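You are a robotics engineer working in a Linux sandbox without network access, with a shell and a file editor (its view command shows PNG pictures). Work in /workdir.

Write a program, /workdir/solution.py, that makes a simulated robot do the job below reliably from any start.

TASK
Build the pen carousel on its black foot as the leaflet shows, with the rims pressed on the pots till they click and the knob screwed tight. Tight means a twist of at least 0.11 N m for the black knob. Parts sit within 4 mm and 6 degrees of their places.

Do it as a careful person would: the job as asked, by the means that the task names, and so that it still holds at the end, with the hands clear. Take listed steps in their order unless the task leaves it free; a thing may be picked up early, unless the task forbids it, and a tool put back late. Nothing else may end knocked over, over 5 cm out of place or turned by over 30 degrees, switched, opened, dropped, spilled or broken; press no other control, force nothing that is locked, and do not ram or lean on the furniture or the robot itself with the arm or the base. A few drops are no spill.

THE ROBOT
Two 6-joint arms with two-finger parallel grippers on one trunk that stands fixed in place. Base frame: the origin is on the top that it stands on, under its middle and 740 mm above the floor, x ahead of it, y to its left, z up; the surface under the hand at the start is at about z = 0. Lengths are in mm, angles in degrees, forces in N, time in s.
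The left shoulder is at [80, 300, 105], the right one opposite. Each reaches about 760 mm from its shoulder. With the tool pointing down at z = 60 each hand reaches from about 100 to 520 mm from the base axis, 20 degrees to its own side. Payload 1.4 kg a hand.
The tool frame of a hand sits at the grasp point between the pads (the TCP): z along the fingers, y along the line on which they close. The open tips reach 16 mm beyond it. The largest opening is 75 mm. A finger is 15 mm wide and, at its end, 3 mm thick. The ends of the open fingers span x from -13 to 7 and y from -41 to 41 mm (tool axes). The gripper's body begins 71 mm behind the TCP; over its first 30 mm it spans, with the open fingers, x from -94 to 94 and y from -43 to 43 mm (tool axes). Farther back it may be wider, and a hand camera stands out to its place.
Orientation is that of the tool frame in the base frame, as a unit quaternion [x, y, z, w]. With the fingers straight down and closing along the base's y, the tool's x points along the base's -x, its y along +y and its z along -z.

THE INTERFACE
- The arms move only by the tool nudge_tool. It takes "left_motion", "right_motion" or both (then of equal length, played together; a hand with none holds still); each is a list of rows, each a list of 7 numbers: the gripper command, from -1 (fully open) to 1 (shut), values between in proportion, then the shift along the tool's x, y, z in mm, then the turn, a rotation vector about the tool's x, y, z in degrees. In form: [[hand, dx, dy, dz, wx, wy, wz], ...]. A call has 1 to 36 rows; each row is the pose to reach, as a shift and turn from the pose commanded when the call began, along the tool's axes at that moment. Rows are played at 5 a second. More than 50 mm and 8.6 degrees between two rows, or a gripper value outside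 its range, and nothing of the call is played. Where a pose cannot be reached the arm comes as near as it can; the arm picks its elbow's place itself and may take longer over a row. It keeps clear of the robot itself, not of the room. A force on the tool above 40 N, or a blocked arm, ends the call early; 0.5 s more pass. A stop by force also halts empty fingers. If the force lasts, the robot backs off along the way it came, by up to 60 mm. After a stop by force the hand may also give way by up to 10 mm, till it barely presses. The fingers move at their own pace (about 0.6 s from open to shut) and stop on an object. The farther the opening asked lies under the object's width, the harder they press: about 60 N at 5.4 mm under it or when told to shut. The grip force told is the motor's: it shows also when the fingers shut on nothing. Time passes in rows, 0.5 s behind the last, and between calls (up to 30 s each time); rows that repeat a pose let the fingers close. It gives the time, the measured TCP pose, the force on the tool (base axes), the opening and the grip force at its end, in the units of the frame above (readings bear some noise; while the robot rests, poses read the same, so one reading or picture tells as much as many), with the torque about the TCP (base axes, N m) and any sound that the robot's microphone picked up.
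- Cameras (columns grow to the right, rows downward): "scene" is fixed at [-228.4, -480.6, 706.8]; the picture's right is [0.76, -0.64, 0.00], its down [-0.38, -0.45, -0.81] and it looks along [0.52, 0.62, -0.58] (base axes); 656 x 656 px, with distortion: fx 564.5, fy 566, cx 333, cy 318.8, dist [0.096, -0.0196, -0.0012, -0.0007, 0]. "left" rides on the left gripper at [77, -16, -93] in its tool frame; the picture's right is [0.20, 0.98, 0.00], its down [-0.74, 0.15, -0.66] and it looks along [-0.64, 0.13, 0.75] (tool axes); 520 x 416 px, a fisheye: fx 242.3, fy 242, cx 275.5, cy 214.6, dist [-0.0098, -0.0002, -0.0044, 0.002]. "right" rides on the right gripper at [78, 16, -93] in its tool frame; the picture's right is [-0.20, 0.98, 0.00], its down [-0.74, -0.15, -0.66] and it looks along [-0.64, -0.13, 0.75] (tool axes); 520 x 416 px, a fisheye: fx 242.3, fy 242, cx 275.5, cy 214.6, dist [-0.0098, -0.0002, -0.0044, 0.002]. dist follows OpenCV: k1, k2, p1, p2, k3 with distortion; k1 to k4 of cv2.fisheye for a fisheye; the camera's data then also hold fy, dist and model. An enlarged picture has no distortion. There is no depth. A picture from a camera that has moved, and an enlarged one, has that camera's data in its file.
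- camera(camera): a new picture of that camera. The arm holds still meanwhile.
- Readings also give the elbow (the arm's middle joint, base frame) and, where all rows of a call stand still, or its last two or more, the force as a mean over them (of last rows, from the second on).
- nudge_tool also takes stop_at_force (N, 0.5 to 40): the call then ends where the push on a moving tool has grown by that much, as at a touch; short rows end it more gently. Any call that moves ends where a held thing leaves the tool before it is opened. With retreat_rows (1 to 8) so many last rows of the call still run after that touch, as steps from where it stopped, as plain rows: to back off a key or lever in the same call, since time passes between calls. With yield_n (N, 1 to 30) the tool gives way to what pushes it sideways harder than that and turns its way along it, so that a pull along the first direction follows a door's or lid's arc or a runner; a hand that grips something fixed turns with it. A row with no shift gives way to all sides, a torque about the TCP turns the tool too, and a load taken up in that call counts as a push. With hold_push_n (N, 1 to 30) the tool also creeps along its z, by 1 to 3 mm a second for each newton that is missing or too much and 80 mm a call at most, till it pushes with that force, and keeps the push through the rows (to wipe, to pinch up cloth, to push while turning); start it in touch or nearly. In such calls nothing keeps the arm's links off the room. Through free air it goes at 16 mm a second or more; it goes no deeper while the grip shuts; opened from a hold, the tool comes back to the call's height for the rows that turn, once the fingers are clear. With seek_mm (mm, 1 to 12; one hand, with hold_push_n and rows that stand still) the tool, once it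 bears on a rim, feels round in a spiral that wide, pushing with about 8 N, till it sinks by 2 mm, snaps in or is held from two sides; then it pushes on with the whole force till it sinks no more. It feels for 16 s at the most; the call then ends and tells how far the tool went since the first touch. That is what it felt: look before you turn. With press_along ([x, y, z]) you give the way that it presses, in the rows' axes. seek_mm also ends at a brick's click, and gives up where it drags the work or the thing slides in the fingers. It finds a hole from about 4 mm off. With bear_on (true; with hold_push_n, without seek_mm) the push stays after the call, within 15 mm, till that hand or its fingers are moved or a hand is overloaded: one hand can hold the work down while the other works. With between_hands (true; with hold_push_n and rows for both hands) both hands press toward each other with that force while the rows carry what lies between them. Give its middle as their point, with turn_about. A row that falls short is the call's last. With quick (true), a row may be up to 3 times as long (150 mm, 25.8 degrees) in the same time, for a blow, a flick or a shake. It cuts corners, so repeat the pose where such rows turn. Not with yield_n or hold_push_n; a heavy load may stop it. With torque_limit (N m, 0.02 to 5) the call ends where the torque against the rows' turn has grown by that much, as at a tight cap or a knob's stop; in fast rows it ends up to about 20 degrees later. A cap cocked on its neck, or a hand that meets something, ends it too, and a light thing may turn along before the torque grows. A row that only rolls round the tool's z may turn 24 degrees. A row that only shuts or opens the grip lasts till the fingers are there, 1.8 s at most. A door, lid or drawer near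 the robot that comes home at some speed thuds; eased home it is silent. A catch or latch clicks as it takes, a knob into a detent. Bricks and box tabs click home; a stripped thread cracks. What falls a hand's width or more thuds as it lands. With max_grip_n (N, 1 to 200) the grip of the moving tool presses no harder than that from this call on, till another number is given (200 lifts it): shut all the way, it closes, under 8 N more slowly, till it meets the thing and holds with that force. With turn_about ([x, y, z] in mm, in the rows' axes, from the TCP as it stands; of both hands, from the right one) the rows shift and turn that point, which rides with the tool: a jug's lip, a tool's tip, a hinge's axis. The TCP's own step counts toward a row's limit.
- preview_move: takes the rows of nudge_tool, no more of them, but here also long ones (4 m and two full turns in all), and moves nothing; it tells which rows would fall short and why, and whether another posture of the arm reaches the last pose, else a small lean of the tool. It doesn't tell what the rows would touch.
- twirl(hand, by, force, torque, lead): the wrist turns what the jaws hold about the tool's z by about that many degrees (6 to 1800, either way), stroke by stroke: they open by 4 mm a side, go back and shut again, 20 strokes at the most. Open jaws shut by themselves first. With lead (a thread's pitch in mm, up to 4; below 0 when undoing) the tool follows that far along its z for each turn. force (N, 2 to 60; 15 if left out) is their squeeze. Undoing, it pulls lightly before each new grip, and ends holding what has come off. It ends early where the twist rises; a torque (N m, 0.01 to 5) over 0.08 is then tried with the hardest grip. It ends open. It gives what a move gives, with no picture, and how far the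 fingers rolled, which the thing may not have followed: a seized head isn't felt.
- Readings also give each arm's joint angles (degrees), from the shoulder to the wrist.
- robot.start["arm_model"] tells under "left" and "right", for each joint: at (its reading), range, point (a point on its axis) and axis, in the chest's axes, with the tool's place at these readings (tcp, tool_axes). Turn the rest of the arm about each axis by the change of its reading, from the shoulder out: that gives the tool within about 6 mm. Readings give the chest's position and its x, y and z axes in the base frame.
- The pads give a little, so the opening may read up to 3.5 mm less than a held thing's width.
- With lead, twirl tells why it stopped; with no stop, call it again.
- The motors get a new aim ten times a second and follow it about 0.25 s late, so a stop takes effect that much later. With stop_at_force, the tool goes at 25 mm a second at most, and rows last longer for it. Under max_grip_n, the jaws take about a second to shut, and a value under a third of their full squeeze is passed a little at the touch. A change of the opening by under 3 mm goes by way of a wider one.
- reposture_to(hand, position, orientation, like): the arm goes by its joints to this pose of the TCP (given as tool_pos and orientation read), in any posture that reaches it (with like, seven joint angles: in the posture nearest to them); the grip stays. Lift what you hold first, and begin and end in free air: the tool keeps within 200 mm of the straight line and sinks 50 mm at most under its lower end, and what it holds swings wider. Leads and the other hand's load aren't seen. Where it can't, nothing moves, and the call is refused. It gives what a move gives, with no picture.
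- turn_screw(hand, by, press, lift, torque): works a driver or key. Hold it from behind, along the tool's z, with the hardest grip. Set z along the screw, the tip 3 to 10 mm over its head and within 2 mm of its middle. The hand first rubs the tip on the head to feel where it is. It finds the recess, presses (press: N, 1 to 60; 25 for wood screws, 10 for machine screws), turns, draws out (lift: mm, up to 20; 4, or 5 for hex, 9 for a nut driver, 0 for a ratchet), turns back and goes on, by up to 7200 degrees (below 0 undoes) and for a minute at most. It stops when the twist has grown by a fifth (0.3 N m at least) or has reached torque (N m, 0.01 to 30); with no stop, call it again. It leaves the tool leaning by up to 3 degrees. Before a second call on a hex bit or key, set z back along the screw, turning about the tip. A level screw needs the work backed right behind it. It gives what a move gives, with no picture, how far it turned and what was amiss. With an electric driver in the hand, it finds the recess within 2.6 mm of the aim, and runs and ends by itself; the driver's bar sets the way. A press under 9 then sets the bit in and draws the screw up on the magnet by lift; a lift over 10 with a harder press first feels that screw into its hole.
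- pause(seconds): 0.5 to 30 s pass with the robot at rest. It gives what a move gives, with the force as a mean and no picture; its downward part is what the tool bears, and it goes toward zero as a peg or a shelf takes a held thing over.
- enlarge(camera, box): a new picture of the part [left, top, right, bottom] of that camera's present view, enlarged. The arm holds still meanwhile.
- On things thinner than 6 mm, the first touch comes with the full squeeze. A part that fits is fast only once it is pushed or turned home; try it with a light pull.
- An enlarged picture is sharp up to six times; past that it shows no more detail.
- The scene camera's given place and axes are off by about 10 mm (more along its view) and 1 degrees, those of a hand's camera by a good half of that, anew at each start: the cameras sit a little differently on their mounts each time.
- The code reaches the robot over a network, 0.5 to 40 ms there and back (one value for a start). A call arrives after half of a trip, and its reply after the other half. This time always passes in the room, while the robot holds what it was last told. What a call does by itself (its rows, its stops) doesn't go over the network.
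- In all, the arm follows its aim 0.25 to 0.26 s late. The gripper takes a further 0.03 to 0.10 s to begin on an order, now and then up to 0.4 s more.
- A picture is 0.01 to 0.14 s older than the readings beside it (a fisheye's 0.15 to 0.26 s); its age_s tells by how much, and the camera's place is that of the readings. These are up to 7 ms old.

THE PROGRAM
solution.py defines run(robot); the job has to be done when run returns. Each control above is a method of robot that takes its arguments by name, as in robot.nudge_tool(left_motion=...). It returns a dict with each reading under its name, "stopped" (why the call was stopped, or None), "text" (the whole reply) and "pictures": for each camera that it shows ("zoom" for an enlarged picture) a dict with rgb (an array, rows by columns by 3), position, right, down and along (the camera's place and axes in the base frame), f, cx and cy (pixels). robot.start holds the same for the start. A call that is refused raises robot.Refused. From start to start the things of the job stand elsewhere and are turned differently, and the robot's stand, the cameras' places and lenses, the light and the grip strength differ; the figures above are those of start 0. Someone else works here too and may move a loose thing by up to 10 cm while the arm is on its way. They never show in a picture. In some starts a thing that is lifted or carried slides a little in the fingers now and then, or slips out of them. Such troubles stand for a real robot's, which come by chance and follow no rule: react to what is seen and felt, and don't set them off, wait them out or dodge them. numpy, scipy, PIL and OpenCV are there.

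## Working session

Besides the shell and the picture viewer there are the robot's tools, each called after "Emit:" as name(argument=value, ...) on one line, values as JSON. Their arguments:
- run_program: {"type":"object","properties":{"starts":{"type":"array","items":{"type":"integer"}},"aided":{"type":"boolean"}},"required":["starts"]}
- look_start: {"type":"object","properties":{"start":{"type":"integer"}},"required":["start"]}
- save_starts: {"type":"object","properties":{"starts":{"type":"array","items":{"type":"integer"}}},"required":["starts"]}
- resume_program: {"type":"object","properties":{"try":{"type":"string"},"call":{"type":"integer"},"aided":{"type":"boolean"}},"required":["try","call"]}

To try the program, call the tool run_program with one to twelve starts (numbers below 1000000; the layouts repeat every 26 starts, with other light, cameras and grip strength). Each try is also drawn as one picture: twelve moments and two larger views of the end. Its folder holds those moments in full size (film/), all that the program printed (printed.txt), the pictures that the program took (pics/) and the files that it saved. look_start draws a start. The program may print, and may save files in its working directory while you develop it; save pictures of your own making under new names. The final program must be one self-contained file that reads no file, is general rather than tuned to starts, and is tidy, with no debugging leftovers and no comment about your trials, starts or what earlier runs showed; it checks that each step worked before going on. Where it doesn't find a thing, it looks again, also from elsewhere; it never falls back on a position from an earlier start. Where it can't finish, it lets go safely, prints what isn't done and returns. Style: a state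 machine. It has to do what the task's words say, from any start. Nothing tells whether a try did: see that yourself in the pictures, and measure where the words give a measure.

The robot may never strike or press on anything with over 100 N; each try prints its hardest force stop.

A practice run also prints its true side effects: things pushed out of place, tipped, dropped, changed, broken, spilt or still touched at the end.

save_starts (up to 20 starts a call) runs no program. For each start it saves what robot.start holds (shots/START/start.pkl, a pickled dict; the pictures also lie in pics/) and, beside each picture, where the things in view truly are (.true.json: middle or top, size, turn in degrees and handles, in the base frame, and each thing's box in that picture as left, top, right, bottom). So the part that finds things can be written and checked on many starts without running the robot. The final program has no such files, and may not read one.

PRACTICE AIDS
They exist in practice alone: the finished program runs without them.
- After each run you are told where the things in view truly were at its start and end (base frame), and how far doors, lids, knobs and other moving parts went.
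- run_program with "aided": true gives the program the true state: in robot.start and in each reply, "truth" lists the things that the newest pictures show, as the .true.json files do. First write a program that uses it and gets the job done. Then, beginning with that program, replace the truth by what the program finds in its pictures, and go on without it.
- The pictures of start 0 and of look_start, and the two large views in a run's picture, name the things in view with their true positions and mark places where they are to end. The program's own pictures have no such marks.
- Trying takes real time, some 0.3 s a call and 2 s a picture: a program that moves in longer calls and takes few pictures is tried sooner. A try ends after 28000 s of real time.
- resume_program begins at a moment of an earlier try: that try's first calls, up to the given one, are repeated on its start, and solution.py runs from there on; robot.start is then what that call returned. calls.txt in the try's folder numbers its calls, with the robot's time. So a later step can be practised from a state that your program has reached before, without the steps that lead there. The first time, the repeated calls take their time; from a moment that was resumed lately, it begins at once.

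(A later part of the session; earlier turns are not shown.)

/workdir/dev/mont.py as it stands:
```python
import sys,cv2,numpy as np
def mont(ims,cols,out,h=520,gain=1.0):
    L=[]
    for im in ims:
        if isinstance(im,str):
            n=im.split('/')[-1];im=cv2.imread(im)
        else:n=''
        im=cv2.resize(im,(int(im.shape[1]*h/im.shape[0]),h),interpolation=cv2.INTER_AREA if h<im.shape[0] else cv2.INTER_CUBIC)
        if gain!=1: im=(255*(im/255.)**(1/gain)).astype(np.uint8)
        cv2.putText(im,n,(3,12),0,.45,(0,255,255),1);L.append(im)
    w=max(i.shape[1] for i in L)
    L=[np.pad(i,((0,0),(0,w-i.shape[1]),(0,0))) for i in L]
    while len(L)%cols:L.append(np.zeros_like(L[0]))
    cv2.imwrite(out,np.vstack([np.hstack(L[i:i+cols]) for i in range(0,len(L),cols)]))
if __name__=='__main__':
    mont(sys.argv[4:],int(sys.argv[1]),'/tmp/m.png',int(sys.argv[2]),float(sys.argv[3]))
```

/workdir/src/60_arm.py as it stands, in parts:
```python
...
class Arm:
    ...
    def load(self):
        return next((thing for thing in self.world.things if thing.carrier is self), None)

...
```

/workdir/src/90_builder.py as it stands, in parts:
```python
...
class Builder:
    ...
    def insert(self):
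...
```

```bash
cd /workdir && cat src/90_builder.py dev/trace.py dev/build.py dev/tr.sh dev/lib.py
```

```text
# ---------------------------------------------------------------------------------------------
# The job
# ---------------------------------------------------------------------------------------------

State = enum.Enum("State", "SURVEY PLAN APPROACH GRIP CARRY LINE_UP INSERT PRESS SCREW RELEASE CHECK RECOVER FINISH END")


def leaflet(foot):
    """The steps of the leaflet."""
    base = Step(FOOT, None, np.zeros(3), 0, foot, done=True)
    steps, height = [], FOOT_TOP
    for kind in (RING, TURNTABLE, SLEEVE, DISH, COLLAR, KNOB):
        steps.append(Step(kind, base, height * UP, POST_TOP - height))
        height += DISH_FLOOR if kind is DISH else kind.height
    pots = [Step(POT, steps[1], place + DISC_TOP * UP, SOCKET_TOP - DISC_TOP) for place in SOCKETS]
    rims = [Step(RIM, pot, (POT.height - RIM_DEPTH) * UP, RIM_DEPTH) for pot in pots]
    return steps[:2] + pots + rims + steps[2:]


class Builder:
    """The state machine. Each state is a method that gives the next state; a Setback leads to RECOVER."""

    def __init__(self, robot):
        self.robot = robot
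        self.world = World(robot)
        self.scout = Scout(self.world)
        self.steps = leaflet(self.world.foot)
        self.grasp = self.arm = self.thing = self.step = None
        self.setbacks = self.retries = self.set_aside = 0

    def run(self, state=State.SURVEY):
        while state is not State.END:
            trace("STATE", state.name, self)
            try:
                state = getattr(self, state.name.lower())()
            except (Setback, self.robot.Refused) as setback:
                print(f"Setback: {setback}")
                self.setbacks += 1
                state = State.END if state is State.FINISH else State.RECOVER if self.setbacks < 10 else State.FINISH

    # Helpers

    def over_part(self, height):
        """The hand's pose for gripping the part, raised by a height."""
        pad = self.thing.position + (self.thing.kind.grip_height + height) * UP
        return hand_pose(pad, self.grasp.pick_azimuth, self.grasp.tilt)

    def over_seat(self, height, turn=0.0):
        """The hand's pose that holds the part upright at a height over its seat, and the part's bottom in tool axes."""
        held = inverse(self.arm.pose) @ self.thing.pose
        x, y, z = held[:3, 2]
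        rotation = hand_rotation(self.grasp.place_azimuth + turn, math.asin(-x) / RAD, math.atan2(-y, -z) / RAD)
        return make_pose(self.seat() + height * UP - rotation @ held[:3, 3], rotation), held[:3, 3]

    def seat(self):
        return self.step.target(self.world.layout())

    def look_at_load(self, slid):
        """Measures how the part sits in the fingers, and where its support is, with all the cameras that can."""
        world, thing, support = self.world, self.thing, self.step.support
        self.arm.check_grip()
        thing.may_have_slid(slid)
        view = self.arm.camera.wide()
        found = [world.track_all(view)[thing]]
        if not found[0]:
            thing.may_have_slid(2.5)
            found.append(world.track(view, thing))
        for camera in (world.scene, world.other(self.arm).camera) if support or not any(found) else ():
            if world.exposure(camera, thing) > 0.3:
                view = camera.close_up(np.vstack([part.corners() for part in (thing, support or thing)]))
                found.append(world.track_all(view)[thing])
        trace("truth", world, [thing, support or thing])
        if not any(found):
            raise Setback(f"the {thing.kind.name} isn't seen in the fingers")

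    def check_loose_parts(self, *views):
        """Forgets the loose parts that are no longer where they were."""
        results = [self.world.track_all(view) for view in views]
        for thing in results[0]:
            answers = [result[thing] for result in results]
            if not thing.built_in and False in answers and True not in answers and self.world.inspect(thing) is False:
                thing.forget()
                raise Setback(f"the {thing.kind.name} is no longer where it was")

    # States

    def survey(self):
        for arm in self.world.arms:
            arm.synchronise()
            arm.asked_opening = FULL_OPENING
            start = pose_stance(arm, arm.pose)
            raised = start + [0, -30, max(0, 160 - start[2]), 0, 10, 0]
            stances = [start, raised, np.r_[raised[:2], HOME[2:]], HOME]
            poses = [pose for a, b in zip(stances, stances[1:]) for pose in stance_line(arm, a, b)]
            arm.glide([pose for pose in poses if arm.solve(pose) is not None], 38)
            if not self.world.find_fingers(arm):
                self.world.find_fingers(arm)
        self.scout.survey()
        return State.PLAN

    def plan(self):
        world = self.world
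        current = next((step for step in self.steps if not step.done), None)
        if current is None:
            return State.FINISH
        if self.scout.missing():
            self.scout.search()
        for kind in (FOOT, current.kind):
            if not any(thing.known and (kind is FOOT or not thing.built_in) for thing in world.all(kind)):
                raise Setback(f"the {kind.name} isn't found")
        world.foot.built_in = True
        self.grasp = grasp = next_grasp(world, self.steps, may_clear=self.set_aside < 8)
        self.arm, self.thing, self.step, self.retries = grasp.arm, grasp.thing, grasp.step, 0
        trace("PLAN", grasp.thing.kind.name, grasp.thing.position[:2], "->", self.seat(), grasp.arm.name, grasp.tilt, grasp.pick_azimuth, grasp.place_azimuth, grasp.slide, round(grasp.pick_cost, 1), round(grasp.cost, 1))
        self.scout.go_home(world.other(self.arm))
        return State.APPROACH

    def approach(self):
        world, arm, thing = self.world, self.arm, self.thing
        arm.asked_opening = min(thing.kind.opening, FULL_OPENING)
        planner = Planner(world, arm, arm.asked_opening, world.layout())
        lookouts = [stance_pose(arm, pose_stance(arm, self.over_part(0)) * [1, 1, 0, 1, 1, 1] + [0, -back, 125, 0, 0, 0])
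                    for back in (0, 30, 60)]
        arm.travel(next((pose for pose in lookouts if planner.check(pose)[0] > 10), self.over_part(32)))
        self.check_loose_parts(arm.camera.wide(), world.scene.close_up(np.vstack([t.corners() for t in world.known()])))
        arm.travel(self.over_part(32))
        if not (world.track_all(arm.camera.wide())[thing] or world.inspect(thing)):
            thing.forget()
            raise Setback(f"the {thing.kind.name} is no longer where it was")
        arm.settle(self.over_part(32), within=2.5, tries=2)
        return State.GRIP

    def grip(self):
        world, arm, thing, kind = self.world, self.arm, self.thing, self.thing.kind
        arm.straight(self.over_part(0), 8, free=False)
        if not (world.track(arm.camera.close_up(thing.corners(), 15), thing) or world.inspect(thing)):
            thing.forget()
            raise Setback(f"the {kind.name} isn't between the fingers")
        if arm.settle(self.over_part(0), within=1.2, tries=3) > 3:
            raise Setback(f"the fingers don't get round the {kind.name}")
        trace("pad", transform(inverse(thing.pose) @ arm.pose, PAD))
        arm.shut(kind.squeeze)
        if not arm.grips(kind):
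            thing.forget()
            raise Setback(f"the fingers have missed the {kind.name}")
        held = inverse(arm.pose) @ thing.pose
        held[1, 3] -= transform(held, kind.grip_height * UP)[1]
        thing.put(held, [0.5, 0.5, 0.5, 0.7, 0.7, 0], arm)
        arm.rise(32)
        arm.check_grip()
        return State.CARRY

    def carry(self):
        self.thing.may_have_slid()
        self.world.track(self.arm.camera.close_up(self.thing.corners(), 15), self.thing)
        trace("truth", self.world, [self.thing])
        self.arm.check_grip()
        self.arm.travel(self.over_seat(self.step.depth + HOVER)[0])
        return State.LINE_UP

    def line_up(self):
        arm, height = self.arm, self.step.depth + 6
        for attempt in range(4):
            self.look_at_load(0.3 if attempt else 1.0)
            miss = arm.miss(*self.over_seat(height))
            if not self.step.support or (norm(miss[:2]) < 0.9 and lean(self.thing.pose) < 2):
                return State.INSERT
            if arm.settle(*self.over_seat(height)) < 0.8 and attempt and norm(miss[:2]) < 2:
                return State.INSERT
        raise Setback(f"the {self.thing.kind.name} doesn't come to rest over its place")

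    def insert(self):
        arm, thing, step = self.arm, self.thing, self.step
        last = {RIM: 3.0, KNOB: step.depth - 3}.get(thing.kind, self.grasp.slide + 1) if step.support else 1.0
        for height in [step.depth - 18] * int(step.depth - 18 > last + 8) + [last]:
            pose, bottom = self.over_seat(height)
            stopped = arm.straight(pose, 4 if height > step.depth - 30 else 7, free=False)["stopped"]
            arm.check_grip()
            trace("down", height, arm.miss(pose, bottom), arm.force)
            if stopped or norm(arm.miss(pose, bottom)) > 5:
                raise Setback(f"the {thing.kind.name} meets something on its way down")
            if height > step.depth - 30 and step.support:
                thing.may_have_slid()
                self.world.track_all(arm.camera.wide())
                off = thing.position - self.seat() - height * UP
                trace("off", off, lean(thing.pose))
                trace("truth", self.world, [thing])
                if norm(off[:2]) > 3.5 or off[2] > 4.5 or lean(thing.pose) > 6:
                    raise Setback(f"the {thing.kind.name} hasn't gone in")
        return {RIM: State.PRESS, KNOB: State.SCREW}.get(thing.kind, State.RELEASE) if step.support else State.RELEASE

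    def press(self):
        arm = self.arm
        pose, bottom = self.over_seat(0)
        rest, strain = arm.command, arm.strain_for(-UP, bottom)
        for force in (3, 6, 9, 12, 16, 20, 25):
            reply = arm.send([*np.linspace(arm.command, rest + force * strain, 4)[1:], rest + force * strain])
            trace("press", force, arm.miss(pose, bottom), arm.force)
            self.world.scene.close_up(self.thing.corners())
            trace("truth", self.world, [self.thing, self.step.support, self.world.turntable])
            if "click" in reply["text"] or norm(arm.miss(pose, bottom)) > 9:
                break
        arm.send([*np.linspace(arm.command, arm.joints + arm.lead.mean(0), 5)[1:]])
        return State.RELEASE

    def screw(self):
        return State.END

    def release(self):
        arm, thing, step = self.arm, self.thing, self.step
        pose = thing.pose
        arm.set_opening(thing.kind.width + 12)
        turns = thing.kind is TURNTABLE
        if step.support:
            yaw = heading((inverse(step.support.pose) @ pose)[:3, 0])
            thing.put(make_pose(step.seat, rot_z(yaw)), [0.5, 0.5, 1, 0.7, 0.7, 4 * turns], step.support)
        else:
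            thing.put(make_pose(pose[:3, 3] * [1, 1, 0], rot_z(heading(pose[:3, 0]))), [2, 2, 0.2, 0.15, 0.15, 4 * turns])
        top = max(step.depth + 12, thing.kind.height - thing.kind.grip_height + 24)
        arm.rise(max(self.seat()[2] + top - pose[2, 3], 28), 16)
        return State.CHECK

    def check(self):
        world, thing, step = self.world, self.thing, self.step
        if step.support:
            world.foot.loosen([0.4, 0.4, 0, 0, 0, 0])
            if world.turntable.built_in:
                world.turntable.loosen([0.1, 0.1, 0, 0.2, 0.2, 2])
        if not (world.track_all(self.arm.camera.wide())[thing] or world.inspect(thing)):
            self.scout.go_home(self.arm)
            if not (world.track_all(self.arm.camera.wide())[thing] or world.inspect(thing)):
                thing.forget()
                raise Setback(f"the {thing.kind.name} isn't in its place")
        trace("truth", world, [thing, world.foot])
        step.thing, step.done, thing.built_in = thing, True, step.support is not None
        self.set_aside += not thing.built_in
        self.setbacks *= not thing.built_in
        return State.PLAN

    def recover(self):
        arm = self.arm
        if arm is None:
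            return State.PLAN
        thing = arm.load
        if thing and arm.grips(thing.kind):
            self.retries += 1
            if norm((thing.position - self.seat())[:2]) < 25:
                arm.rise(max(self.seat()[2] + self.step.depth + HOVER - thing.position[2], 5))
            return State.CARRY
        if thing:
            thing.forget()
        arm.set_opening(max(arm.opening + 10, arm.asked_opening))
        arm.rise(max(125 - arm.pose[2, 3], 30))
        return State.PLAN

    def finish(self):
        for step in self.steps:
            if not step.done:
                print(f"Not done: the {step.kind.name} isn't fitted.")
        for arm in self.world.arms:
            self.scout.go_home(arm)
        return State.END


def run(robot):
    Builder(robot).run()
import pickle,time,os,sys
np.set_printoptions(precision=2,suppress=True,linewidth=220)
TR=dict(n=0,pics={},recs=[],truth={},quiet=False,t=0)
def trace(what,*a):
    if what=='track':
        w,view,thing,frame,seen,m,found=a
        if seen>0:
            print(f"      [{getattr(view,'n',0)}] {view.camera.name}{'' if view.lens.dist is not None else '+'} {thing.kind.name} seen {seen:.2f}",'none' if m is None else f"sup {m.support:.2f} col {m.colour:.2f} sur {m.surprise:.1f} tw {np.round(m.twist,1)}",'' if found else 'MISS')
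            try:
                hid=w.screen(view.camera,thing);cp=view.camera.frame().pose;out=[]
                for P in([frame.pose]+([frame.pose@twist_pose(m.twist)] if m else [])):
                    o=thing.kind.outline(inverse(P)[:3,3],max(4*norm(P[:3,3])/view.lens.focal[0],.5));o=o.only(~hid(transform(cp@P,o.points))&view.lens.shows(transform(P,o.points)));out.append(view.lens.project(transform(P,o.points)).astype(np.float32))
                TR['recs'].append(dict(n=getattr(view,'n',0),cam=view.camera.name,kind=thing.kind.name,px=out,found=found,pose=P,prior=frame.pose,spread=w.belief.spread(frame),campose=cp,cast=view.camera.cast,outline=(o.points.astype(np.float32),o.tangents.astype(np.float32),o.outward.astype(np.float32),o.curve),held=isinstance(thing.carrier,Arm),sup=m and m.support))
            except Exception as e:print('trace err',e)
    elif what=='fingers':print('   fingers',a[0].name,a[1] and (round(a[1].support,2),a[1].twist))
    elif what=='reply':
        arm,r=a;TR['t']=r.get('t',0)
        ex=[l for l in r['text'].split('\n') if not l.startswith(('left_','right_','chest','t:')) and 'joints allow' not in l]
        if ex or r['stopped']:print('   !! call',TR['n'],r['stopped'],ex)
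    elif what=='truth':vs_truth(*a)
    elif what=='STATE':
        print(f"#{TR['n']} t={TR['t']:.0f} STATE",a[0]);b=a[1]
        if a[0] in('PLAN','SCREW','PRESS','RECOVER'):
            w=b.world;ti=lambda t:t and w.things.index(t);g=b.grasp
            save_world(w,dict(state=a[0],steps=[(ti(x.thing),x.done) for x in b.steps],wit=[[w.cameras.index(c) for c in t.witnesses] for t in w.things],last=[t.last_seen for t in w.things],
              grasp=g and {**vars(g),'thing':ti(g.thing),'arm':w.arms.index(g.arm),'step':([i for i,x in enumerate(b.steps) if x is g.step] or [g.step.seat])[0]}))
    elif what=='settle':print('     settle',a[0],a[1],a[2])
    else:print(f"  #{TR['n']} t={TR['t']:.0f}",what,*a)
class Spy:
    def __init__(s,r):
        s.r=r;s.start=r.start;s.Refused=r.Refused;s.log=[('start',{},s.slim(r.start))];s.note(r.start)
    def slim(s,r):return {**r,'pictures':{k:{a:b for a,b in v.items() if a!='rgb'} for k,v in r.get('pictures',{}).items()}}
    def note(s,r):
        if r.get('truth') and r.get('pictures'):TR['truth']=r['truth']
    def __getattr__(s,k):
        f=getattr(s.r,k)
        def g(**kw):
            TR['n']+=1
            try:r=f(**kw)
            except s.Refused as e:print('   !! refused',k,e);s.log.append((k,kw,str(e)));raise
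            for v in r.get('pictures',{}).values():TR['pics'][TR['n']]=cv2.imencode('.jpg',v['rgb'][...,::-1],[cv2.IMWRITE_JPEG_QUALITY,97,cv2.IMWRITE_JPEG_SAMPLING_FACTOR,cv2.IMWRITE_JPEG_SAMPLING_FACTOR_444])[1]
            s.log.append((k,kw,s.slim(r)));s.note(r);return r
        return g
_vi=View.__init__
def _vi2(self,*a):_vi(self,*a);self.n=TR['n']
View.__init__=_vi2
TNAME={'blue bearing ring':'blue ring','wooden turntable':'turntable','long silver sleeve':'sleeve','red clip dish':'dish','brass collar':'collar','small pen pot':'pot','black knob':'knob','black pot rim':'rim','carousel foot':'foot'}
def vs_truth(w,things=None):
    for t in things or w.known():
        c=transform(t.pose,UP*t.kind.height/2);T=[x for x in TR['truth'] if TNAME.get(x['name'])==t.kind.name]
        if T:
            x=min(T,key=lambda x:norm(x['centre']-c));print('      truth',t.kind.name,*map(int,x['centre']),'tilt',x['tilt'],'yaw',int(x['yaw']),'z',*map(int,x['foot_top_z']),'err',*np.round(c-x['centre'],1),'lean',round(lean(t.pose),1),{k:v for k,v in x.items() if k not in('name','centre','size','yaw','tilt','foot_top_z','box')} or '')
def save_world(w,extra=None):
    idx=lambda c:None if c is None else ('a',w.arms.index(c)) if c in w.arms else ('t',w.things.index(c))
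    cams=[w.scene]+[a.camera for a in w.arms]
    pickle.dump(dict(mean=w.belief.mean,cov=w.belief.cov,posts=w.posts,extra=extra,
        arms=[{k:v for k,v in vars(a).items() if isinstance(v,(np.ndarray,float,int,bool))} for a in w.arms],
        cams=[(c.mount,c.cast) for c in cams],things=[(t.offset,idx(t.carrier),t.built_in) for t in w.things]),open(f"ck{TR['n']}.pkl",'wb'))
def load_world(robot,path,w=None):
    D=pickle.load(open(path,'rb'));TR['n']=int(path.split('ck')[-1][:-4]);w=w or World(robot);w.belief.mean,w.belief.cov,w.posts=D['mean'],D['cov'],D['posts']
    for a,d in zip(w.arms,D['arms']):vars(a).update(d)
    for c,d in zip([w.scene]+[a.camera for a in w.arms],D['cams']):c.mount,c.cast=d
    for t,(o,c,b) in zip(w.things,D['things']):t.offset,t.built_in=o,b;t.carrier=c and (w.arms if c[0]=='a' else w.things)[c[1]]
    w.draw_fence();return w,D['extra']
def resume(robot,path):
    n0=TR['n'];b=Builder(robot);n0=TR['n']-n0;w,e=load_world(robot,'/workdir/runs/'+path,b.world);TR['n']+=n0
    for x,(t,d) in zip(b.steps,e['steps']):x.thing,x.done=(None if t is None else w.things[t]),d
    for t,wi,l in zip(w.things,e['wit'],e['last']):t.witnesses={w.cameras[i] for i in wi};t.last_seen=l
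    g=e['grasp']
    if g:
        th=w.things[g['thing']];b.grasp=g=Grasp(**{**g,'thing':th,'arm':w.arms[g['arm']],'step':b.steps[g['step']] if isinstance(g['step'],int) else Step(th.kind,None,g['step'],0)});b.arm,b.thing,b.step=g.arm,g.thing,g.step
    return b,State[e['state']]
if 'run' in globals():
    _run=run
    def run(robot):
        spy=Spy(robot);t0=time.time();real=sys.stdout;sys.stdout=open('trace.txt','w',buffering=1)
        try:_run(spy)
        except Exception:
            import traceback;traceback.print_exc(file=sys.stdout)
        finally:
            pickle.dump(dict(log=spy.log,recs=TR['recs'],pics=TR['pics']),open('log.pkl','wb'));print('real',round(time.time()-t0),'cpu',round(time.process_time()),'calls',TR['n'],'t',TR['t'])
            sys.stdout.close();sys.stdout=real;print(''.join(open('trace.txt').readlines()[-3:])[-400:])
"""build.py [extra dev scripts...] -> solution.py ; with no args builds the clean final file"""
import glob,sys,re
src=''.join(open(f).read() for f in sorted(glob.glob('/workdir/src/*.py')))
if len(sys.argv)>1:
    out=src+''.join('\n'+open(f).read() for f in sys.argv[1:] if f!='-')+'\n'+open('/workdir/dev/trace.py').read()
else:
    out=''.join(l for l in src.splitlines(True) if not l.lstrip().startswith('trace(') and '#DEV' not in l).rstrip('\n')+'\n'
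compile(out,'solution.py','exec')
open('/workdir/solution.py','w').write(out);print(len(out.splitlines()),'lines')
#!/bin/bash
# tr.sh run [regex] : condensed trace
f=$(ls -d /workdir/runs/$1*/ | head -1)trace.txt
grep -E "${2:-PLAN |Setback|!!|found|dropped|forecast|Error|Not done|^real}" $f | sed 's/  */ /g; s/\[ /[/g' | cut -c1-${3:-170}
import glob,sys,json
sys.path.insert(0,'/workdir/dev')
for _f in sorted(glob.glob('/workdir/src/*.py'))+['/workdir/dev/trace.py']:exec(compile(open(_f).read(),_f,'exec'))
from mont import mont
class Fake:
    class Refused(Exception):pass
    def __init__(s,st):s.start=pickle.load(open(f'/workdir/shots/{st}/start.pkl','rb'))
def truth_of(st):
    T={}
    for c in('scene','left','right'):
        for t in json.load(open(f'/workdir/shots/{st}/pics/000_{c}.true.json'))['things']:T[(t['name'],tuple(t['centre']))]=t
    T=list(T.values())
    if not any(t['name']=='carousel foot' for t in T):T.append(dict(name='carousel foot',centre=[300,120,84],yaw=-90))
    return T
def true_world(st):
    w=World(Fake(st));T=truth_of(st)
    for t in T:
        n=TNAME.get(t['name'])
        if n:
            th=[x for x in w.things if x.kind.name==n and not x.known][0]
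            th.put(make_pose([*t['centre'][:2],0],rot_z(t['yaw'] if n=='turntable' else 0)),0.1)
    w.draw_fence()
    for a in w.arms:a.joints=a.solve(stance_pose(a,HOME));a.command=a.joints.copy()
    return w
```

```bash
cd /workdir && dev/tr.sh 013 'press|snap|STATE PRESS|!!' 260 | uniq | head -70; ls runs/013_start0 | head -50
```

```text
#229 t=328 STATE PRESS
 #230 t=330 press 3 [1.08 -0.68 -1.69] [-0.7 0. 0.6]
 !! call 232 None ['heard: snap']
 #232 t=331 press 6 [2.67 -0.36 1.16] [1.5 -0.8 2.3]
 #234 t=332 press 9 [3.25 -1.53 1.81] [1.3 -1.3 5.9]
 #236 t=334 press 12 [4.54 -0.98 3.82] [1.5 1.1 9. ]
 !! call 238 None ["left hand out of reach, approached as far as the arm can: row 1 (row 1: the arm would meet the robot's body; short by 5.0 mm and 1.0 degrees)"]
 #238 t=335 press 16 [4.63 -1.16 3.67] [1.2 1. 9.2]
 !! call 240 None ["left hand out of reach, approached as far as the arm can: row 1 (row 1: the arm would meet the robot's body; short by 25.0 mm and 6.0 degrees)"]
 #240 t=335 press 20 [4.65 -1.24 3.74] [1.5 0.4 9.2]
 !! call 242 None ["left hand out of reach, approached as far as the arm can: row 1 (row 1: the arm would meet the robot's body; short by 33.0 mm and 8.0 degrees)"]
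 #242 t=336 press 25 [4.74 -1.24 3.84] [1.2 -0.1 10.3]
 !! call 246 None ["left hand out of reach, approached as far as the arm can: row 1 (row 1: the arm would meet the robot's body; short by 25.0 mm and 7.0 degrees)"]
#316 t=407 STATE PRESS
 #317 t=408 press 3 [-0.28 2.08 -5.36] [0.3 -0.6 1.6]
 #319 t=410 press 6 [2.86 8.43 -0.82] [0.2 0.1 1.6]
 !! call 321 None ['heard: snap']
 #321 t=411 press 9 [3.25 8.98 2.74] [0.9 0.6 5.4]
calls.txt
ck111.pkl
ck139.pkl
ck172.pkl
ck200.pkl
ck229.pkl
ck247.pkl
ck254.pkl
ck256.pkl
ck316.pkl
ck326.pkl
ck328.pkl
ck329.pkl
ck330.pkl
ck331.pkl
ck332.pkl
ck333.pkl
ck334.pkl
ck335.pkl
ck336.pkl
ck34.pkl
ck58.pkl
ck78.pkl
film
film.png
log.pkl
pics
printed.txt
solution.py
trace.txt
```

```bash
cd /workdir && dev/tr.sh 013 'PLAN |Setback|down|off ' 200 | uniq | head -70; cat dev/ov.py; ls dev
```

```text
 #34 t=56 PLAN blue ring [459.28 322.67] -> [315.89 224.66 15.92] left 35 165 165 68 0.0 2.0
 #58 t=91 down 134.0 [-0.39 -0.23 -5.61] [-1.1 0.2 0. ]
Setback: the blue ring meets something on its way down
 #73 t=108 down 134.0 [-0.23 0.22 -2.17] [0.1 0.4 0.1]
 #74 t=108 off [2.12 -0.48 1.78] 0.5410584457344941
 #75 t=111 down 69 [-1.49 0.23 -1.84] [0.6 -0.7 0.5]
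 #78 t=115 PLAN turntable [323.75 422.15] -> [313.79 221.93 28.04] left 35 195 195 40 0.0 1.6
 #106 t=155 down 122.0 [0.06 0.91 -3.24] [-0.6 -0.3 -1.9]
 #107 t=155 off [0.9 -0.18 3.95] 1.1106361259921975
 #108 t=160 down 41 [-0.66 0.74 1.45] [-0.6 0.2 -1.6]
 #111 t=164 PLAN pot [430.68 168.31] -> [285.04 271.89 34.25] left 30 180 150 0 0.0 0.3
 #135 t=200 down 1 [-0.51 -0.53 -1.38] [-0.1 -1. 0. ]
 #136 t=200 off [-0.79 0.97 1.3 ] 0.20294812686070374
 #139 t=204 PLAN pot [325.87 94.81] -> [282.93 183.15 33.63] left 30 135 210 0 0.0 0.6
 #168 t=245 down 1 [-0.18 -0.43 -0.01] [-0.2 -0.3 0.1]
 #169 t=245 off [-1.41 -1.33 -0.01] 0.37783054037225633
 #172 t=249 PLAN pot [247.59 -46.39] -> [366.36 229.36 33.18] left 20 120 180 0 0.0 0.4
 #196 t=283 down 1 [-0.59 -0.09 -0.7 ] [0.9 0.4 -0.6]
 #197 t=283 off [-0.97 -0.14 0.98] 0.6188146087354182
 #200 t=286 PLAN rim [363.28 5.62] -> [283.08 278.32 111.64] left 35 135 165 0 0.0 0.3
 #228 t=328 down 3.0 [-0.06 0.44 -1.01] [-0.5 1. -0.9]
 #229 t=328 off [1.34 -0.38 0.16] 0.20392312181738342
 #247 t=340 PLAN rim [153.51 28.64] -> [284.64 180.15 111.57] left 35 105 195 0 0.0 0.5
Setback: the sleeve is no longer where it was
 #289 t=369 PLAN rim [153.56 28.53] -> [284.63 180.19 111.6 ] right 35 255 240 0 0.0 0.4
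 #315 t=407 down 3.0 [-0.53 -0.98 -4.46] [0.5 1.2 0.9]
 #316 t=407 off [0.14 0.08 4.1 ] 1.544432121672598
Setback: no hand can bring the rim to its place
"""ov.py run cols height n[:kind]... overlays fitted outlines"""
import sys,glob,pickle,cv2,numpy as np
sys.path.insert(0,'/workdir/dev')
from mont import mont
run=sys.argv[1];D=pickle.load(open(f'/workdir/runs/{run}/log.pkl','rb'));ims=[]
for a in sys.argv[4:]:
    n,*kind=a.split(':');n=int(n)
    im=cv2.imdecode(D['pics'][n],1);im=(255*np.clip(im/np.percentile(im,97),0,1)**.6).astype(np.uint8);S=3;im=cv2.resize(im,None,fx=S,fy=S,interpolation=cv2.INTER_CUBIC);box=None
    for r in D['recs']:
        if r['n']==n and (not kind or r['kind'].startswith(kind[0])):
            for px,c in zip(r['px'],((255,128,0),(0,255,0) if r['found'] else (0,0,255))):
                if px is r['px'][0] and r['found']:continue
                for p in px:cv2.circle(im,tuple(np.round(((p+.5)*S-.5)*16).astype(int)),24,c,-1,cv2.LINE_AA,4)
            if kind and len(r['px'][-1]):box=r['px'][-1]*S
    if box is not None:
        m=(box.min(0)+box.max(0))/2;h=np.ptp(box,axis=0).max()/2*1.15+15;x0,y0=np.maximum(m-h,0).astype(int);im=im[y0:int(m[1]+h),x0:int(m[0]+h)].copy()
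    cv2.putText(im,a,(3,im.shape[0]//18),0,im.shape[0]/600,(0,255,255),max(1,im.shape[0]//400));ims.append(im)
mont(ims,int(sys.argv[2]),'/tmp/m.png',int(sys.argv[3]))
build.py
cam.py
errfit.py
fingerfit.py
geo1.py
kin.py
lib.py
loc32.pkl
loc6.pkl
mont.py
ov.py
rows0.py
steps.py
tr.sh
trace.py
vis0.py
x1.py
x2.py
x3.py
```

```bash
cd /workdir && cat > /tmp/a.py <<'E'
import sys;sys.path.insert(0,'/workdir/dev')
from lib import *
D=pickle.load(open('runs/013_start0/log.pkl','rb'))
L=D['log']
for n in list(range(228,248))+list(range(315,326)):
    k,kw,r=L[n]
    if k!='nudge_tool':continue
    side='left' if 'left_motion' in kw else 'right'
    rows=kw[side+'_motion']
    print(n,side,len(rows),np.round(rows[0],1),np.round(rows[-1],1),np.delete(r[side+'_joint angles'],2),r[side+'_tool_pos'],r[side+'_contact_force'],r[side+'_ft_torque'])
ck=pickle.load(open('runs/013_start0/ck229.pkl','rb'));print(ck['arms'][0])
E
python3 /tmp/a.py; grep -A12 'STATE PRESS' runs/013_start0/trace.txt | head -5;  sed -n '/#229 t=328 STATE PRESS/,/STATE PLAN/p' runs/013_start0/trace.txt | grep -v '^      \[' | cut -c1-200; sed -n '/#316 t=407 STATE PRESS/,/STATE PLAN/p' runs/013_start0/trace.txt | grep -v '^      \[' | cut -c1-200
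```

```text
228 left 9 [ 1.   3.1  0.4  6.2  0.   0.1 -0. ] [ 1.   6.9  0.2 10.2  0.2  0.2 -0.1] [  4.3 -35.3 130.8  51.7  81.8  -9.2] [268.8, 267.6, 132.1] [-0.5, 1.0, -0.9] [0.02, -0.01, 0.02]
230 left 4 [ 1.   4.3 -0.4  0.8  0.1  1.  -0.1] [ 1.  12.9 -1.2  2.   0.3  3.  -0.4] [  4.1 -35.2 130.8  52.3  81.8  -9.3] [266.6, 268.6, 130.8] [-0.7, 0.0, 0.6] [-0.01, -0.02, 0.01]
232 left 4 [ 1.   4.2 -0.4  0.7  0.1  1.  -0.1] [ 1.  12.7 -1.2  2.   0.3  3.  -0.4] [  4.3 -34.8 130.9  52.5  82.   -9.3] [265.2, 268.2, 128.1] [1.5, -0.8, 2.3] [-0.02, -0.07, 0.01]
234 left 4 [ 1.   4.2 -0.4  0.7  0.1  1.  -0.1] [ 1.  12.6 -1.2  2.   0.3  3.  -0.4] [  4.  -34.8 131.   52.6  82.   -9.3] [264.7, 269.3, 127.5] [1.3, -1.3, 5.9] [-0.11, -0.12, 0.0]
236 left 4 [ 1.   4.2 -0.4  0.7  0.1  1.  -0.1] [ 1.  12.4 -1.2  1.9  0.3  3.  -0.4] [  4.3 -34.4 131.   52.9  82.1  -9.1] [263.7, 268.9, 125.6] [1.5, 1.1, 9.0] [-0.11, -0.06, -0.01]
238 left 4 [ 1.   5.5 -0.5  0.9  0.1  1.3 -0.2] [ 1.  16.4 -1.6  2.4  0.4  4.  -0.5] [  4.2 -34.5 131.   52.9  82.1  -9.1] [263.6, 269.0, 125.7] [1.2, 1.0, 9.2] [-0.12, -0.05, 0.02]
240 left 4 [ 1.  25.4 -3.   2.9  0.7  5.8 -0.8] [ 1.  74.5 -9.7  0.9  2.  17.6 -2.4] [  4.2 -34.5 131.1  52.9  82.1  -9.1] [263.6, 269.1, 125.7] [1.5, 0.4, 9.2] [-0.17, -0.11, 0.01]
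242 left 4 [ 1.  32.3 -3.8  3.3  0.8  7.5 -1.1] [  1.   94.1 -12.5  -2.7   2.5  22.6  -3. ] [  4.2 -34.5 131.1  52.9  82.1  -9.1] [263.5, 269.1, 125.6] [1.2, -0.1, 10.3] [-0.17, -0.06, 0.0]
244 left 4 [ 1.  -0.4 -0.1 -0.4 -0.  -0.1 -0. ] [ 1.  -1.6 -0.5 -1.4 -0.1 -0.3 -0.1] [  4.3 -34.4 131.1  53.   82.1  -9.1] [263.2, 268.9, 125.2] [1.2, 0.8, 9.0] [-0.11, -0.09, 0.02]
245 left 3 [-0.9  0.   0.   0.   0.   0.   0. ] [-0.9  0.   0.   0.   0.   0.   0. ] [  4.2 -34.2 133.1  58.   82.   -9.1] [235.4, 271.0, 107.4] [-0.5, 0.4, 1.3] [-0.02, -0.05, -0.01]
246 left 7 [-0.9 27.5 -5.3 -7.5  1.2  7.9 -1.1] [ -0.9  18.4  -6.2 -22.4   1.2   7.4  -1. ] [  4.1 -33.9 133.1  59.   82.   -9.1] [231.3, 271.4, 105.7] [0.5, 0.0, 0.0] [0.0, -0.06, -0.03]
315 right 9 [ 1.  -0.6 -0.1 -3.7 -0.1 -0.8  0.1] [ 1.   7.9 -0.8 10.8 -0.1  0.3  0.1] [64.7 34.8 59.2 55.  93.5  8.9] [279.3, 156.1, 135.9] [0.5, 1.2, 0.9] [0.02, 0.02, 0.0]
317 right 4 [ 1.   5.7 -0.7  3.   0.2  1.3 -0.1] [ 1.  17.1 -2.1  8.8  0.6  3.8 -0.2] [64.6 34.9 59.2 55.5 93.5  8.8] [279.4, 154.1, 134.4] [0.3, -0.6, 1.6] [0.04, -0.03, 0.0]
319 right 4 [ 1.   5.5 -0.7  3.   0.2  1.3 -0.1] [ 1.  16.6 -2.   8.8  0.6  3.8 -0.2] [64.7 35.  59.4 56.9 93.6  8.8] [276.1, 148.0, 130.7] [0.2, 0.1, 1.6] [0.04, -0.04, -0.02]
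321 right 4 [ 1.   5.4 -0.6  3.   0.2  1.3 -0.1] [ 1.  16.1 -1.9  8.7  0.6  3.8 -0.2] [64.7 35.3 59.5 57.  93.7  8.7] [275.6, 147.6, 127.4] [0.9, 0.6, 5.4] [0.05, -0.04, 0.03]
323 right 4 [ 1.  -9.4  1.  -7.2 -0.3 -2.3  0.1] [  1.  -36.9   3.7 -31.3  -1.1  -9.2   0.3] [64.8 35.2 59.5 56.8 93.6  8.8] [275.3, 148.8, 129.1] [0.1, 0.2, 0.2] [-0.04, 0.02, -0.02]
324 right 3 [-0.9  0.   0.   0.   0.   0.   0. ] [-0.9  0.   0.   0.   0.   0.   0. ] [64.8 35.1 59.5 56.8 93.5  8.9] [275.3, 148.8, 129.1] [-1.2, 0.0, -1.0] [0.03, -0.01, -0.02]
325 right 8 [-0.9 -1.6  0.2 -0.5  0.1  0.8 -0. ] [ -0.9 -14.6   2.3 -25.1  -0.3  -0.2   0. ] [65.  36.8 49.4 64.7 93.5  8.8] [273.7, 149.2, 161.8] [-0.3, 0.9, -0.8] [0.03, 0.0, 0.02]
{'side': 1, 'base': array([ 60. , 300. , 105.1]), 'joints': array([  4.29, -35.3 , 130.77,  51.67,  81.81,  -9.2 ]), 'opening': 57.5, 'force': array([-0.5,  1. , -0.9]), 'torque': array([ 0.02, -0.01,  0.02]), 'command': array([  4.29, -35.38, 130.62,  51.67,  81.79,  -8.9 ]), 'lead': array([[-0.21, -0.83, -1.48, -1.01, -0.82, -0.4 ],
       [ 0.7 ,  0.49,  0.92,  1.16,  1.19,  1.02]]), 'asked_opening': 0.0, 'in_step': True, 'direction': array([-1., -1.,  1., -1., -1.,  0.]), 'slack': array([-1., -1.,  1., -1., -1., -1.])}
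#229 t=328 STATE PRESS
  #230 t=330 press 3 [ 1.08 -0.68 -1.69] [-0.7  0.   0.6]
      truth rim 270 268 120 tilt 0 yaw 128 z 113 126 err 11.4 10.6 -0.5 lean 0.5 
      truth pot 272 268 77 tilt 2 yaw -180 z 34 120 err 10.3 9.8 0.3 lean 0.3 
      truth turntable 300 220 47 tilt 0 yaw -91 z 28 66 err 9.7 9.9 -0.2 lean 0.3 
#229 t=328 STATE PRESS
  #230 t=330 press 3 [ 1.08 -0.68 -1.69] [-0.7  0.   0.6]
      truth rim 270 268 120 tilt 0 yaw 128 z 113 126 err 11.4 10.6 -0.5 lean 0.5 
      truth pot 272 268 77 tilt 2 yaw -180 z 34 120 err 10.3 9.8 0.3 lean 0.3 
      truth turntable 300 220 47 tilt 0 yaw -91 z 28 66 err 9.7 9.9 -0.2 lean 0.3 
   !! call 232 None ['heard: snap']
  #232 t=331 press 6 [ 2.67 -0.36  1.16] [ 1.5 -0.8  2.3]
      truth rim 269 268 117 tilt 0 yaw 128 z 111 123 err 10.9 10.3 -0.3 lean 1.3 
      truth pot 269 268 76 tilt 0 yaw -179 z 34 119 err 13.3 9.8 1.3 lean 0.3 
      truth turntable 300 220 47 tilt 0 yaw -89 z 27 67 err 9.7 9.9 -0.2 lean 0.3 
  #234 t=332 press 9 [ 3.25 -1.53  1.81] [ 1.3 -1.3  5.9]
      truth rim 269 268 117 tilt 0 yaw 128 z 110 123 err 10.3 11.5 -1.0 lean 1.5 
      truth pot 269 268 76 tilt 1 yaw -179 z 33 119 err 13.3 9.8 1.3 lean 0.3 
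      truth turntable 300 220 47 tilt 1 yaw -89 z 27 67 err 9.7 9.9 -0.2 lean 0.3 
  #236 t=334 press 12 [ 4.54 -0.98  3.82] [1.5 1.1 9. ]
      truth rim 268 268 116 tilt 1 yaw 129 z 109 123 err 10.1 10.9 -2.0 lean 2.2 
      truth pot 269 268 75 tilt 1 yaw -179 z 32 119 err 13.3 9.8 2.3 lean 0.3 
      truth turntable 300 220 47 tilt 2 yaw -88 z 25 70 err 9.7 9.9 -0.2 lean 0.3 
   !! call 238 None ["left hand out of reach, approached as far as the arm can: row 1 (row 1: the arm would meet the robot's body; short by 5.0 mm and 1.0 degrees)"]
  #238 t=335 press 16 [ 4.63 -1.16  3.67] [1.2 1.  9.2]
      truth rim 268 268 116 tilt 1 yaw 129 z 109 123 err 10.0 11.1 -1.8 lean 2.2 
      truth pot 269 268 75 tilt 1 yaw -179 z 32 119 err 13.3 9.8 2.3 lean 0.3 
      truth turntable 300 220 47 tilt 2 yaw -88 z 25 70 err 9.7 9.9 -0.2 lean 0.3 
   !! call 240 None ["left hand out of reach, approached as far as the arm can: row 1 (row 1: the arm would meet the robot's body; short by 25.0 mm and 6.0 degrees)"]
  #240 t=335 press 20 [ 4.65 -1.24  3.74] [1.5 0.4 9.2]
      truth rim 268 268 116 tilt 1 yaw 129 z 109 123 err 10.0 11.2 -1.9 lean 2.2 
      truth pot 269 268 75 tilt 1 yaw -179 z 32 119 err 13.3 9.8 2.3 lean 0.3 
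      truth turntable 300 220 47 tilt 2 yaw -88 z 25 70 err 9.7 9.9 -0.2 lean 0.3 
   !! call 242 None ["left hand out of reach, approached as far as the arm can: row 1 (row 1: the arm would meet the robot's body; short by 33.0 mm and 8.0 degrees)"]
  #242 t=336 press 25 [ 4.74 -1.24  3.84] [ 1.2 -0.1 10.3]
      truth rim 268 268 116 tilt 1 yaw 129 z 109 123 err 9.9 11.2 -2.0 lean 2.2 
      truth pot 269 268 75 tilt 2 yaw -179 z 32 119 err 13.3 9.8 2.3 lean 0.3 
      truth turntable 300 220 47 tilt 2 yaw -88 z 25 70 err 9.7 9.9 -0.2 lean 0.3 
#244 t=338 STATE RELEASE
   !! call 246 None ["left hand out of reach, approached as far as the arm can: row 1 (row 1: the arm would meet the robot's body; short by 25.0 mm and 7.0 degrees)"]
#246 t=340 STATE CHECK
      truth rim 271 267 117 tilt 0 yaw 130 z 111 123 err 10.8 9.6 0.5 lean 0.5 
      truth foot 300 220 84 tilt 0 yaw -90 z 0 168 err 10.5 9.3 0.5 lean 0.1 
#247 t=340 STATE PLAN
#316 t=407 STATE PRESS
  #317 t=408 press 3 [-0.28  2.08 -5.36] [ 0.3 -0.6  1.6]
      truth rim 274 170 123 tilt 1 yaw -162 z 117 130 err 8.6 8.4 -0.2 lean 1.0 
      truth pot 275 171 76 tilt 0 yaw -4 z 34 119 err 7.3 9.7 1.0 lean 0.2 
      truth turntable 300 220 47 tilt 0 yaw -88 z 27 67 err 7.3 10.1 -0.1 lean 0.3 
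  #319 t=410 press 6 [ 2.86  8.43 -0.82] [0.2 0.1 1.6]
      truth rim 272 164 120 tilt 0 yaw -162 z 113 126 err 7.5 8.2 -1.7 lean 0.8 
      truth pot 273 167 77 tilt 4 yaw -4 z 32 122 err 9.3 13.7 -0.0 lean 0.2 
      truth turntable 300 220 47 tilt 1 yaw -88 z 27 68 err 7.3 10.1 -0.1 lean 0.3 
   !! call 321 None ['heard: snap']
  #321 t=411 press 9 [3.25 8.98 2.74] [0.9 0.6 5.4]
      truth rim 271 164 117 tilt 5 yaw -162 z 107 126 err 8.2 7.7 -2.3 lean 1.3 
      truth pot 273 167 76 tilt 5 yaw -4 z 31 121 err 9.3 13.7 1.0 lean 0.2 
      truth turntable 300 220 47 tilt 2 yaw -87 z 25 70 err 7.3 10.1 -0.1 lean 0.3 
#323 t=412 STATE RELEASE
#325 t=416 STATE CHECK
      truth rim 275 172 117 tilt 0 yaw -161 z 111 123 err 7.6 8.1 0.5 lean 0.3 
      truth foot 300 220 84 tilt 0 yaw -90 z 0 168 err 7.7 10.2 0.5 lean 0.1 
#326 t=416 STATE PLAN
```

```bash
cd /workdir && cat dev/steps.py; sed -n '/STATE LINE_UP/,/STATE RECOVER/p' runs/013_start0/trace.txt | grep -v '^      \[' | head -30 | cut -c1-200
```

```text
import sys;sys.path.insert(0,'/workdir/dev')
from lib import *
def replay(run,name='left'):
    L=pickle.load(open(f'/workdir/runs/{run}/log.pkl','rb'))['log'];side=1 if name=='left' else -1
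    cmd=None
    for n,(k,kw,r) in enumerate(L):
        if isinstance(r,str) or name+'_joint angles' not in r:continue
        q=np.delete(np.array(r[name+'_joint angles'],float),2);rows=None
        miss=r[name+'_tool_pos']-arm_base(side)-arm_chain(q,side)[0][:3,3];S=arm_jacobian(q,side)[:3];q=q+S.T@np.linalg.solve(S@S.T+8*np.eye(3),miss)
        if k=='reposture_to' and kw['hand']==name:cmd=make_pose(kw['position']-arm_base(side),Rotation.from_quat(kw['orientation']).as_matrix())
        if k=='nudge_tool' and name+'_motion' in kw and cmd is not None:
            rows=[arm_joints(cmd@twist_pose(np.array(x[1:])),side) for x in kw[name+'_motion']];cmd=cmd@twist_pose(np.array(kw[name+'_motion'][-1][1:]))
        if cmd is not None:yield n,k,arm_joints(cmd,side),q,rows,r
if __name__=='__main__':
    pc=pq=0
    for n,k,c,q,rows,r in replay(sys.argv[1],sys.argv[4] if len(sys.argv)>4 else 'left'):
        if int(sys.argv[2])<=n<=int(sys.argv[3]) and (rows or abs(q-pq).max()>.03):print(n,len(rows or []),'dc',c-pc,'dq',q-pq,'strain',c-q)
        pc,pq=c,q
#47 t=79 STATE LINE_UP
      truth blue ring 302 220 185 tilt 2 yaw -170 z 178 191 err 14.9 3.4 0.8 lean 2.1 
      truth foot 300 220 84 tilt 0 yaw -90 z 0 168 err 14.6 2.8 -0.1 lean 0.2 
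     settle 0 [-2.22 -0.83 -5.88] 2.1
     settle 1 [ 0.51  0.41 -0.1 ] 0.3
  #51 t=82 settled [ 0.51  0.41 -0.1 ]
      truth blue ring 299 219 179 tilt 0 yaw -170 z 173 185 err 15.0 2.3 0.7 lean 0.5 
      truth foot 300 220 84 tilt 0 yaw -90 z 0 168 err 14.8 2.5 -0.1 lean 0.2 
     settle 0 [0.69 1.   0.17] 0.5
     settle 1 [0.53 0.78 0.24] 0.5
     settle 2 [0.5  0.53 0.24] 0.5
     settle 3 [0.31 0.2  0.05] 0.5
  #57 t=88 settled [0.31 0.2  0.05]
#57 t=88 STATE INSERT
  #58 t=91 down 134.0 [-0.39 -0.23 -5.61] [-1.1  0.2  0. ]
Setback: the blue ring meets something on its way down
#58 t=91 STATE RECOVER
#61 t=95 STATE LINE_UP
      truth blue ring 300 218 184 tilt 1 yaw -170 z 178 190 err 14.5 2.4 1.0 lean 1.0 
      truth foot 300 220 84 tilt 0 yaw -90 z 0 168 err 14.9 2.1 -0.1 lean 0.3 
     settle 0 [ 0.22  1.57 -5.02] 1.0
     settle 1 [ 1.02 -1.73 -0.93] 0.4
     settle 2 [ 0.65 -1.16 -1.15] 0.4
     settle 3 [-1.41  0.67 -2.52] 1.1
  #68 t=102 settled [-0.88  0.31  1.82]
      truth blue ring 301 220 177 tilt 0 yaw -170 z 171 183 err 14.6 2.3 1.1 lean 0.2 
      truth foot 300 220 84 tilt 0 yaw -90 z 0 168 err 14.7 2.1 0.0 lean 0.2 
     settle 0 [-1.11 -0.38  1.95] 0.3
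     settle 1 [0.13 0.65 1.06] 0.2
  #72 t=105 settled [0.13 0.65 1.06]
```

```bash
cd /workdir && python3 dev/steps.py 013_start0 46 76 | cut -c1-190; python3 dev/steps.py 013_start0 305 325 right | cut -c1-190
```

```text
46 14 dc [ 23.69 -21.3  -22.57  42.39  12.89  18.94] dq [ 23.84 -21.57 -22.58  42.29  12.58  18.81] strain [ 0.05 -0.48  0.14 -0.02  0.13  0.04]
47 7 dc [-0.06 -8.3  13.72 -4.33  0.25  1.52] dq [ 0.   -8.81 14.08 -4.21  0.5   1.4 ] strain [-0.01  0.03 -0.22 -0.15 -0.12  0.16]
51 7 dc [ 0.55 -2.92  4.09 -3.17  0.37  0.11] dq [ 0.68 -2.68  3.73 -2.89  0.51  0.5 ] strain [-0.15 -0.21  0.13 -0.43 -0.27 -0.23]
55 5 dc [ 0.13  0.16 -0.2   0.18  0.43  0.14] dq [ 0.01  0.05 -0.03  0.02  0.09  0.  ] strain [-0.03 -0.1  -0.04 -0.27  0.07 -0.09]
56 5 dc [ 0.01  0.05 -0.03  0.03  0.08  0.  ] dq [ 0.01 -0.01  0.    0.01  0.09  0.  ] strain [-0.03 -0.04 -0.07 -0.24  0.06 -0.09]
57 5 dc [ 0.01 -0.01  0.   -0.    0.03  0.  ] dq [-0.05 -0.01 -0.02 -0.01  0.04 -0.01] strain [ 0.04 -0.03 -0.05 -0.24  0.05 -0.08]
58 12 dc [-0.3  -1.68  6.69 -5.45 -0.7  -0.01] dq [ 0.01 -2.38  6.26 -5.37 -0.11  0.1 ] strain [-0.27  0.66  0.38 -0.32 -0.55 -0.19]
59 8 dc [ 0.27  0.88 -7.42  5.81  0.46  0.12] dq [-0.11  1.78 -6.84  5.58  0.01 -0.1 ] strain [ 0.11 -0.25 -0.21 -0.1  -0.1   0.03]
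61 6 dc [ 0.04  1.29 -1.3   1.35 -0.13  0.11] dq [ 0.33  1.49 -1.34  1.27 -0.02  0.4 ] strain [-0.17 -0.44 -0.16 -0.02 -0.21 -0.26]
65 7 dc [-0.19 -1.05  2.42 -2.18  0.11 -0.53] dq [-0.5  -1.87  2.54 -1.99  0.1  -1.  ] strain [ 0.14  0.38 -0.29 -0.21 -0.2   0.21]
66 5 dc [-0.12 -0.39  0.14 -0.27 -0.27 -0.22] dq [-0.19  0.01 -0.01 -0.12 -0.41  0.  ] strain [ 0.21 -0.03 -0.14 -0.36 -0.06 -0.01]
67 5 dc [-0.19  0.01 -0.01 -0.06 -0.28  0.  ] dq [ 0.18 -0.02 -0.01 -0.59 -0.09 -0.  ] strain [-0.16  0.01 -0.13  0.18 -0.25 -0.01]
68 6 dc [ 0.44  0.55 -0.2   0.34  0.84  0.63] dq [ 0.17  0.89 -0.03  0.49  0.55  0.51] strain [ 0.11 -0.33 -0.3   0.03  0.03  0.12]
72 6 dc [-0.05  0.   -0.13  0.19 -0.37  0.11] dq [ 0.14 -0.1  -0.19  0.31 -0.26  0.19] strain [-0.08 -0.23 -0.25 -0.09 -0.07  0.03]
73 11 dc [-0.07 -1.27  6.28 -5.13  0.06 -0.  ] dq [-0.19 -1.89  6.23 -5.29 -0.01  0.1 ] strain [ 0.04  0.39 -0.19  0.06  0.   -0.07]
75 15 dc [ -0.18  -1.7   15.61 -14.17  -0.44  -0.61] dq [ -0.2   -1.32  15.42 -14.16  -0.4   -0.8 ] strain [ 0.06  0.01  0.01  0.06 -0.04  0.12]
76 3 dc [0. 0. 0. 0. 0. 0.] dq [ 0.01 -0.04 -0.    0.04 -0.01  0.  ] strain [ 0.05  0.05  0.01  0.02 -0.03  0.12]
308 9 dc [ 0.79 -2.27  6.77 -4.13  0.33  1.32] dq [ 1.18 -1.05  7.05 -4.38  0.81  1.1 ] strain [-0.22 -0.71 -0.27  0.23 -0.35  0.11]
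309 7 dc [ 0.15 -0.25 -0.    0.15 -0.01 -0.03] dq [ 0.01 -0.02 -0.07  0.43 -0.1   0.  ] strain [-0.08 -0.94 -0.2  -0.05 -0.26  0.08]
310 7 dc [-0.   -0.25 -0.   -0.11 -0.1  -0.  ] dq [-0.23 -0.31  0.03 -0.15 -0.29 -0.  ] strain [ 0.14 -0.87 -0.24 -0.   -0.07  0.08]
311 6 dc [-0.19 -0.17 -0.    0.   -0.03 -0.  ] dq [-0.06 -0.6  -0.01 -0.01 -0.01  0.  ] strain [ 0.01 -0.44 -0.23  0.   -0.09  0.07]
315 9 dc [-0.09 -0.88  4.42 -3.3  -0.2   0.04] dq [-0.02 -1.06  3.89 -3.24 -0.19 -0.  ] strain [-0.06 -0.26  0.3  -0.06 -0.1   0.11]
317 4 dc [ 0.    1.1   0.77  2.   -0.04 -0.02] dq [-0.1   0.1  -0.02  0.48 -0.   -0.1 ] strain [ 0.04  0.74  1.09  1.46 -0.14  0.19]
319 4 dc [ 0.    1.1   0.77  2.   -0.04 -0.02] dq [ 0.08  0.03  0.24  1.48  0.11 -0.  ] strain [-0.04  1.8   1.62  1.98 -0.29  0.18]
321 4 dc [ 0.    1.1   0.77  2.   -0.04 -0.02] dq [ 0.06  0.31  0.1   0.09  0.08 -0.09] strain [-0.1   2.59  2.29  3.88 -0.41  0.25]
323 4 dc [ 0.12 -2.97 -2.58 -3.75  0.44 -0.12] dq [ 0.06 -0.14 -0.03 -0.21 -0.09  0.1 ] strain [-0.04 -0.24 -0.25  0.34  0.11  0.04]
324 3 dc [0. 0. 0. 0. 0. 0.] dq [-0.03 -0.03  0.03 -0.01 -0.09  0.1 ] strain [-0.01 -0.22 -0.28  0.35  0.2  -0.06]
325 8 dc [  0.1    2.25 -10.41   7.9   -0.23   0.1 ] dq [  0.2    1.63 -10.12   7.92   0.    -0.1 ] strain [-0.1   0.4  -0.56  0.33 -0.03  0.14]
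```

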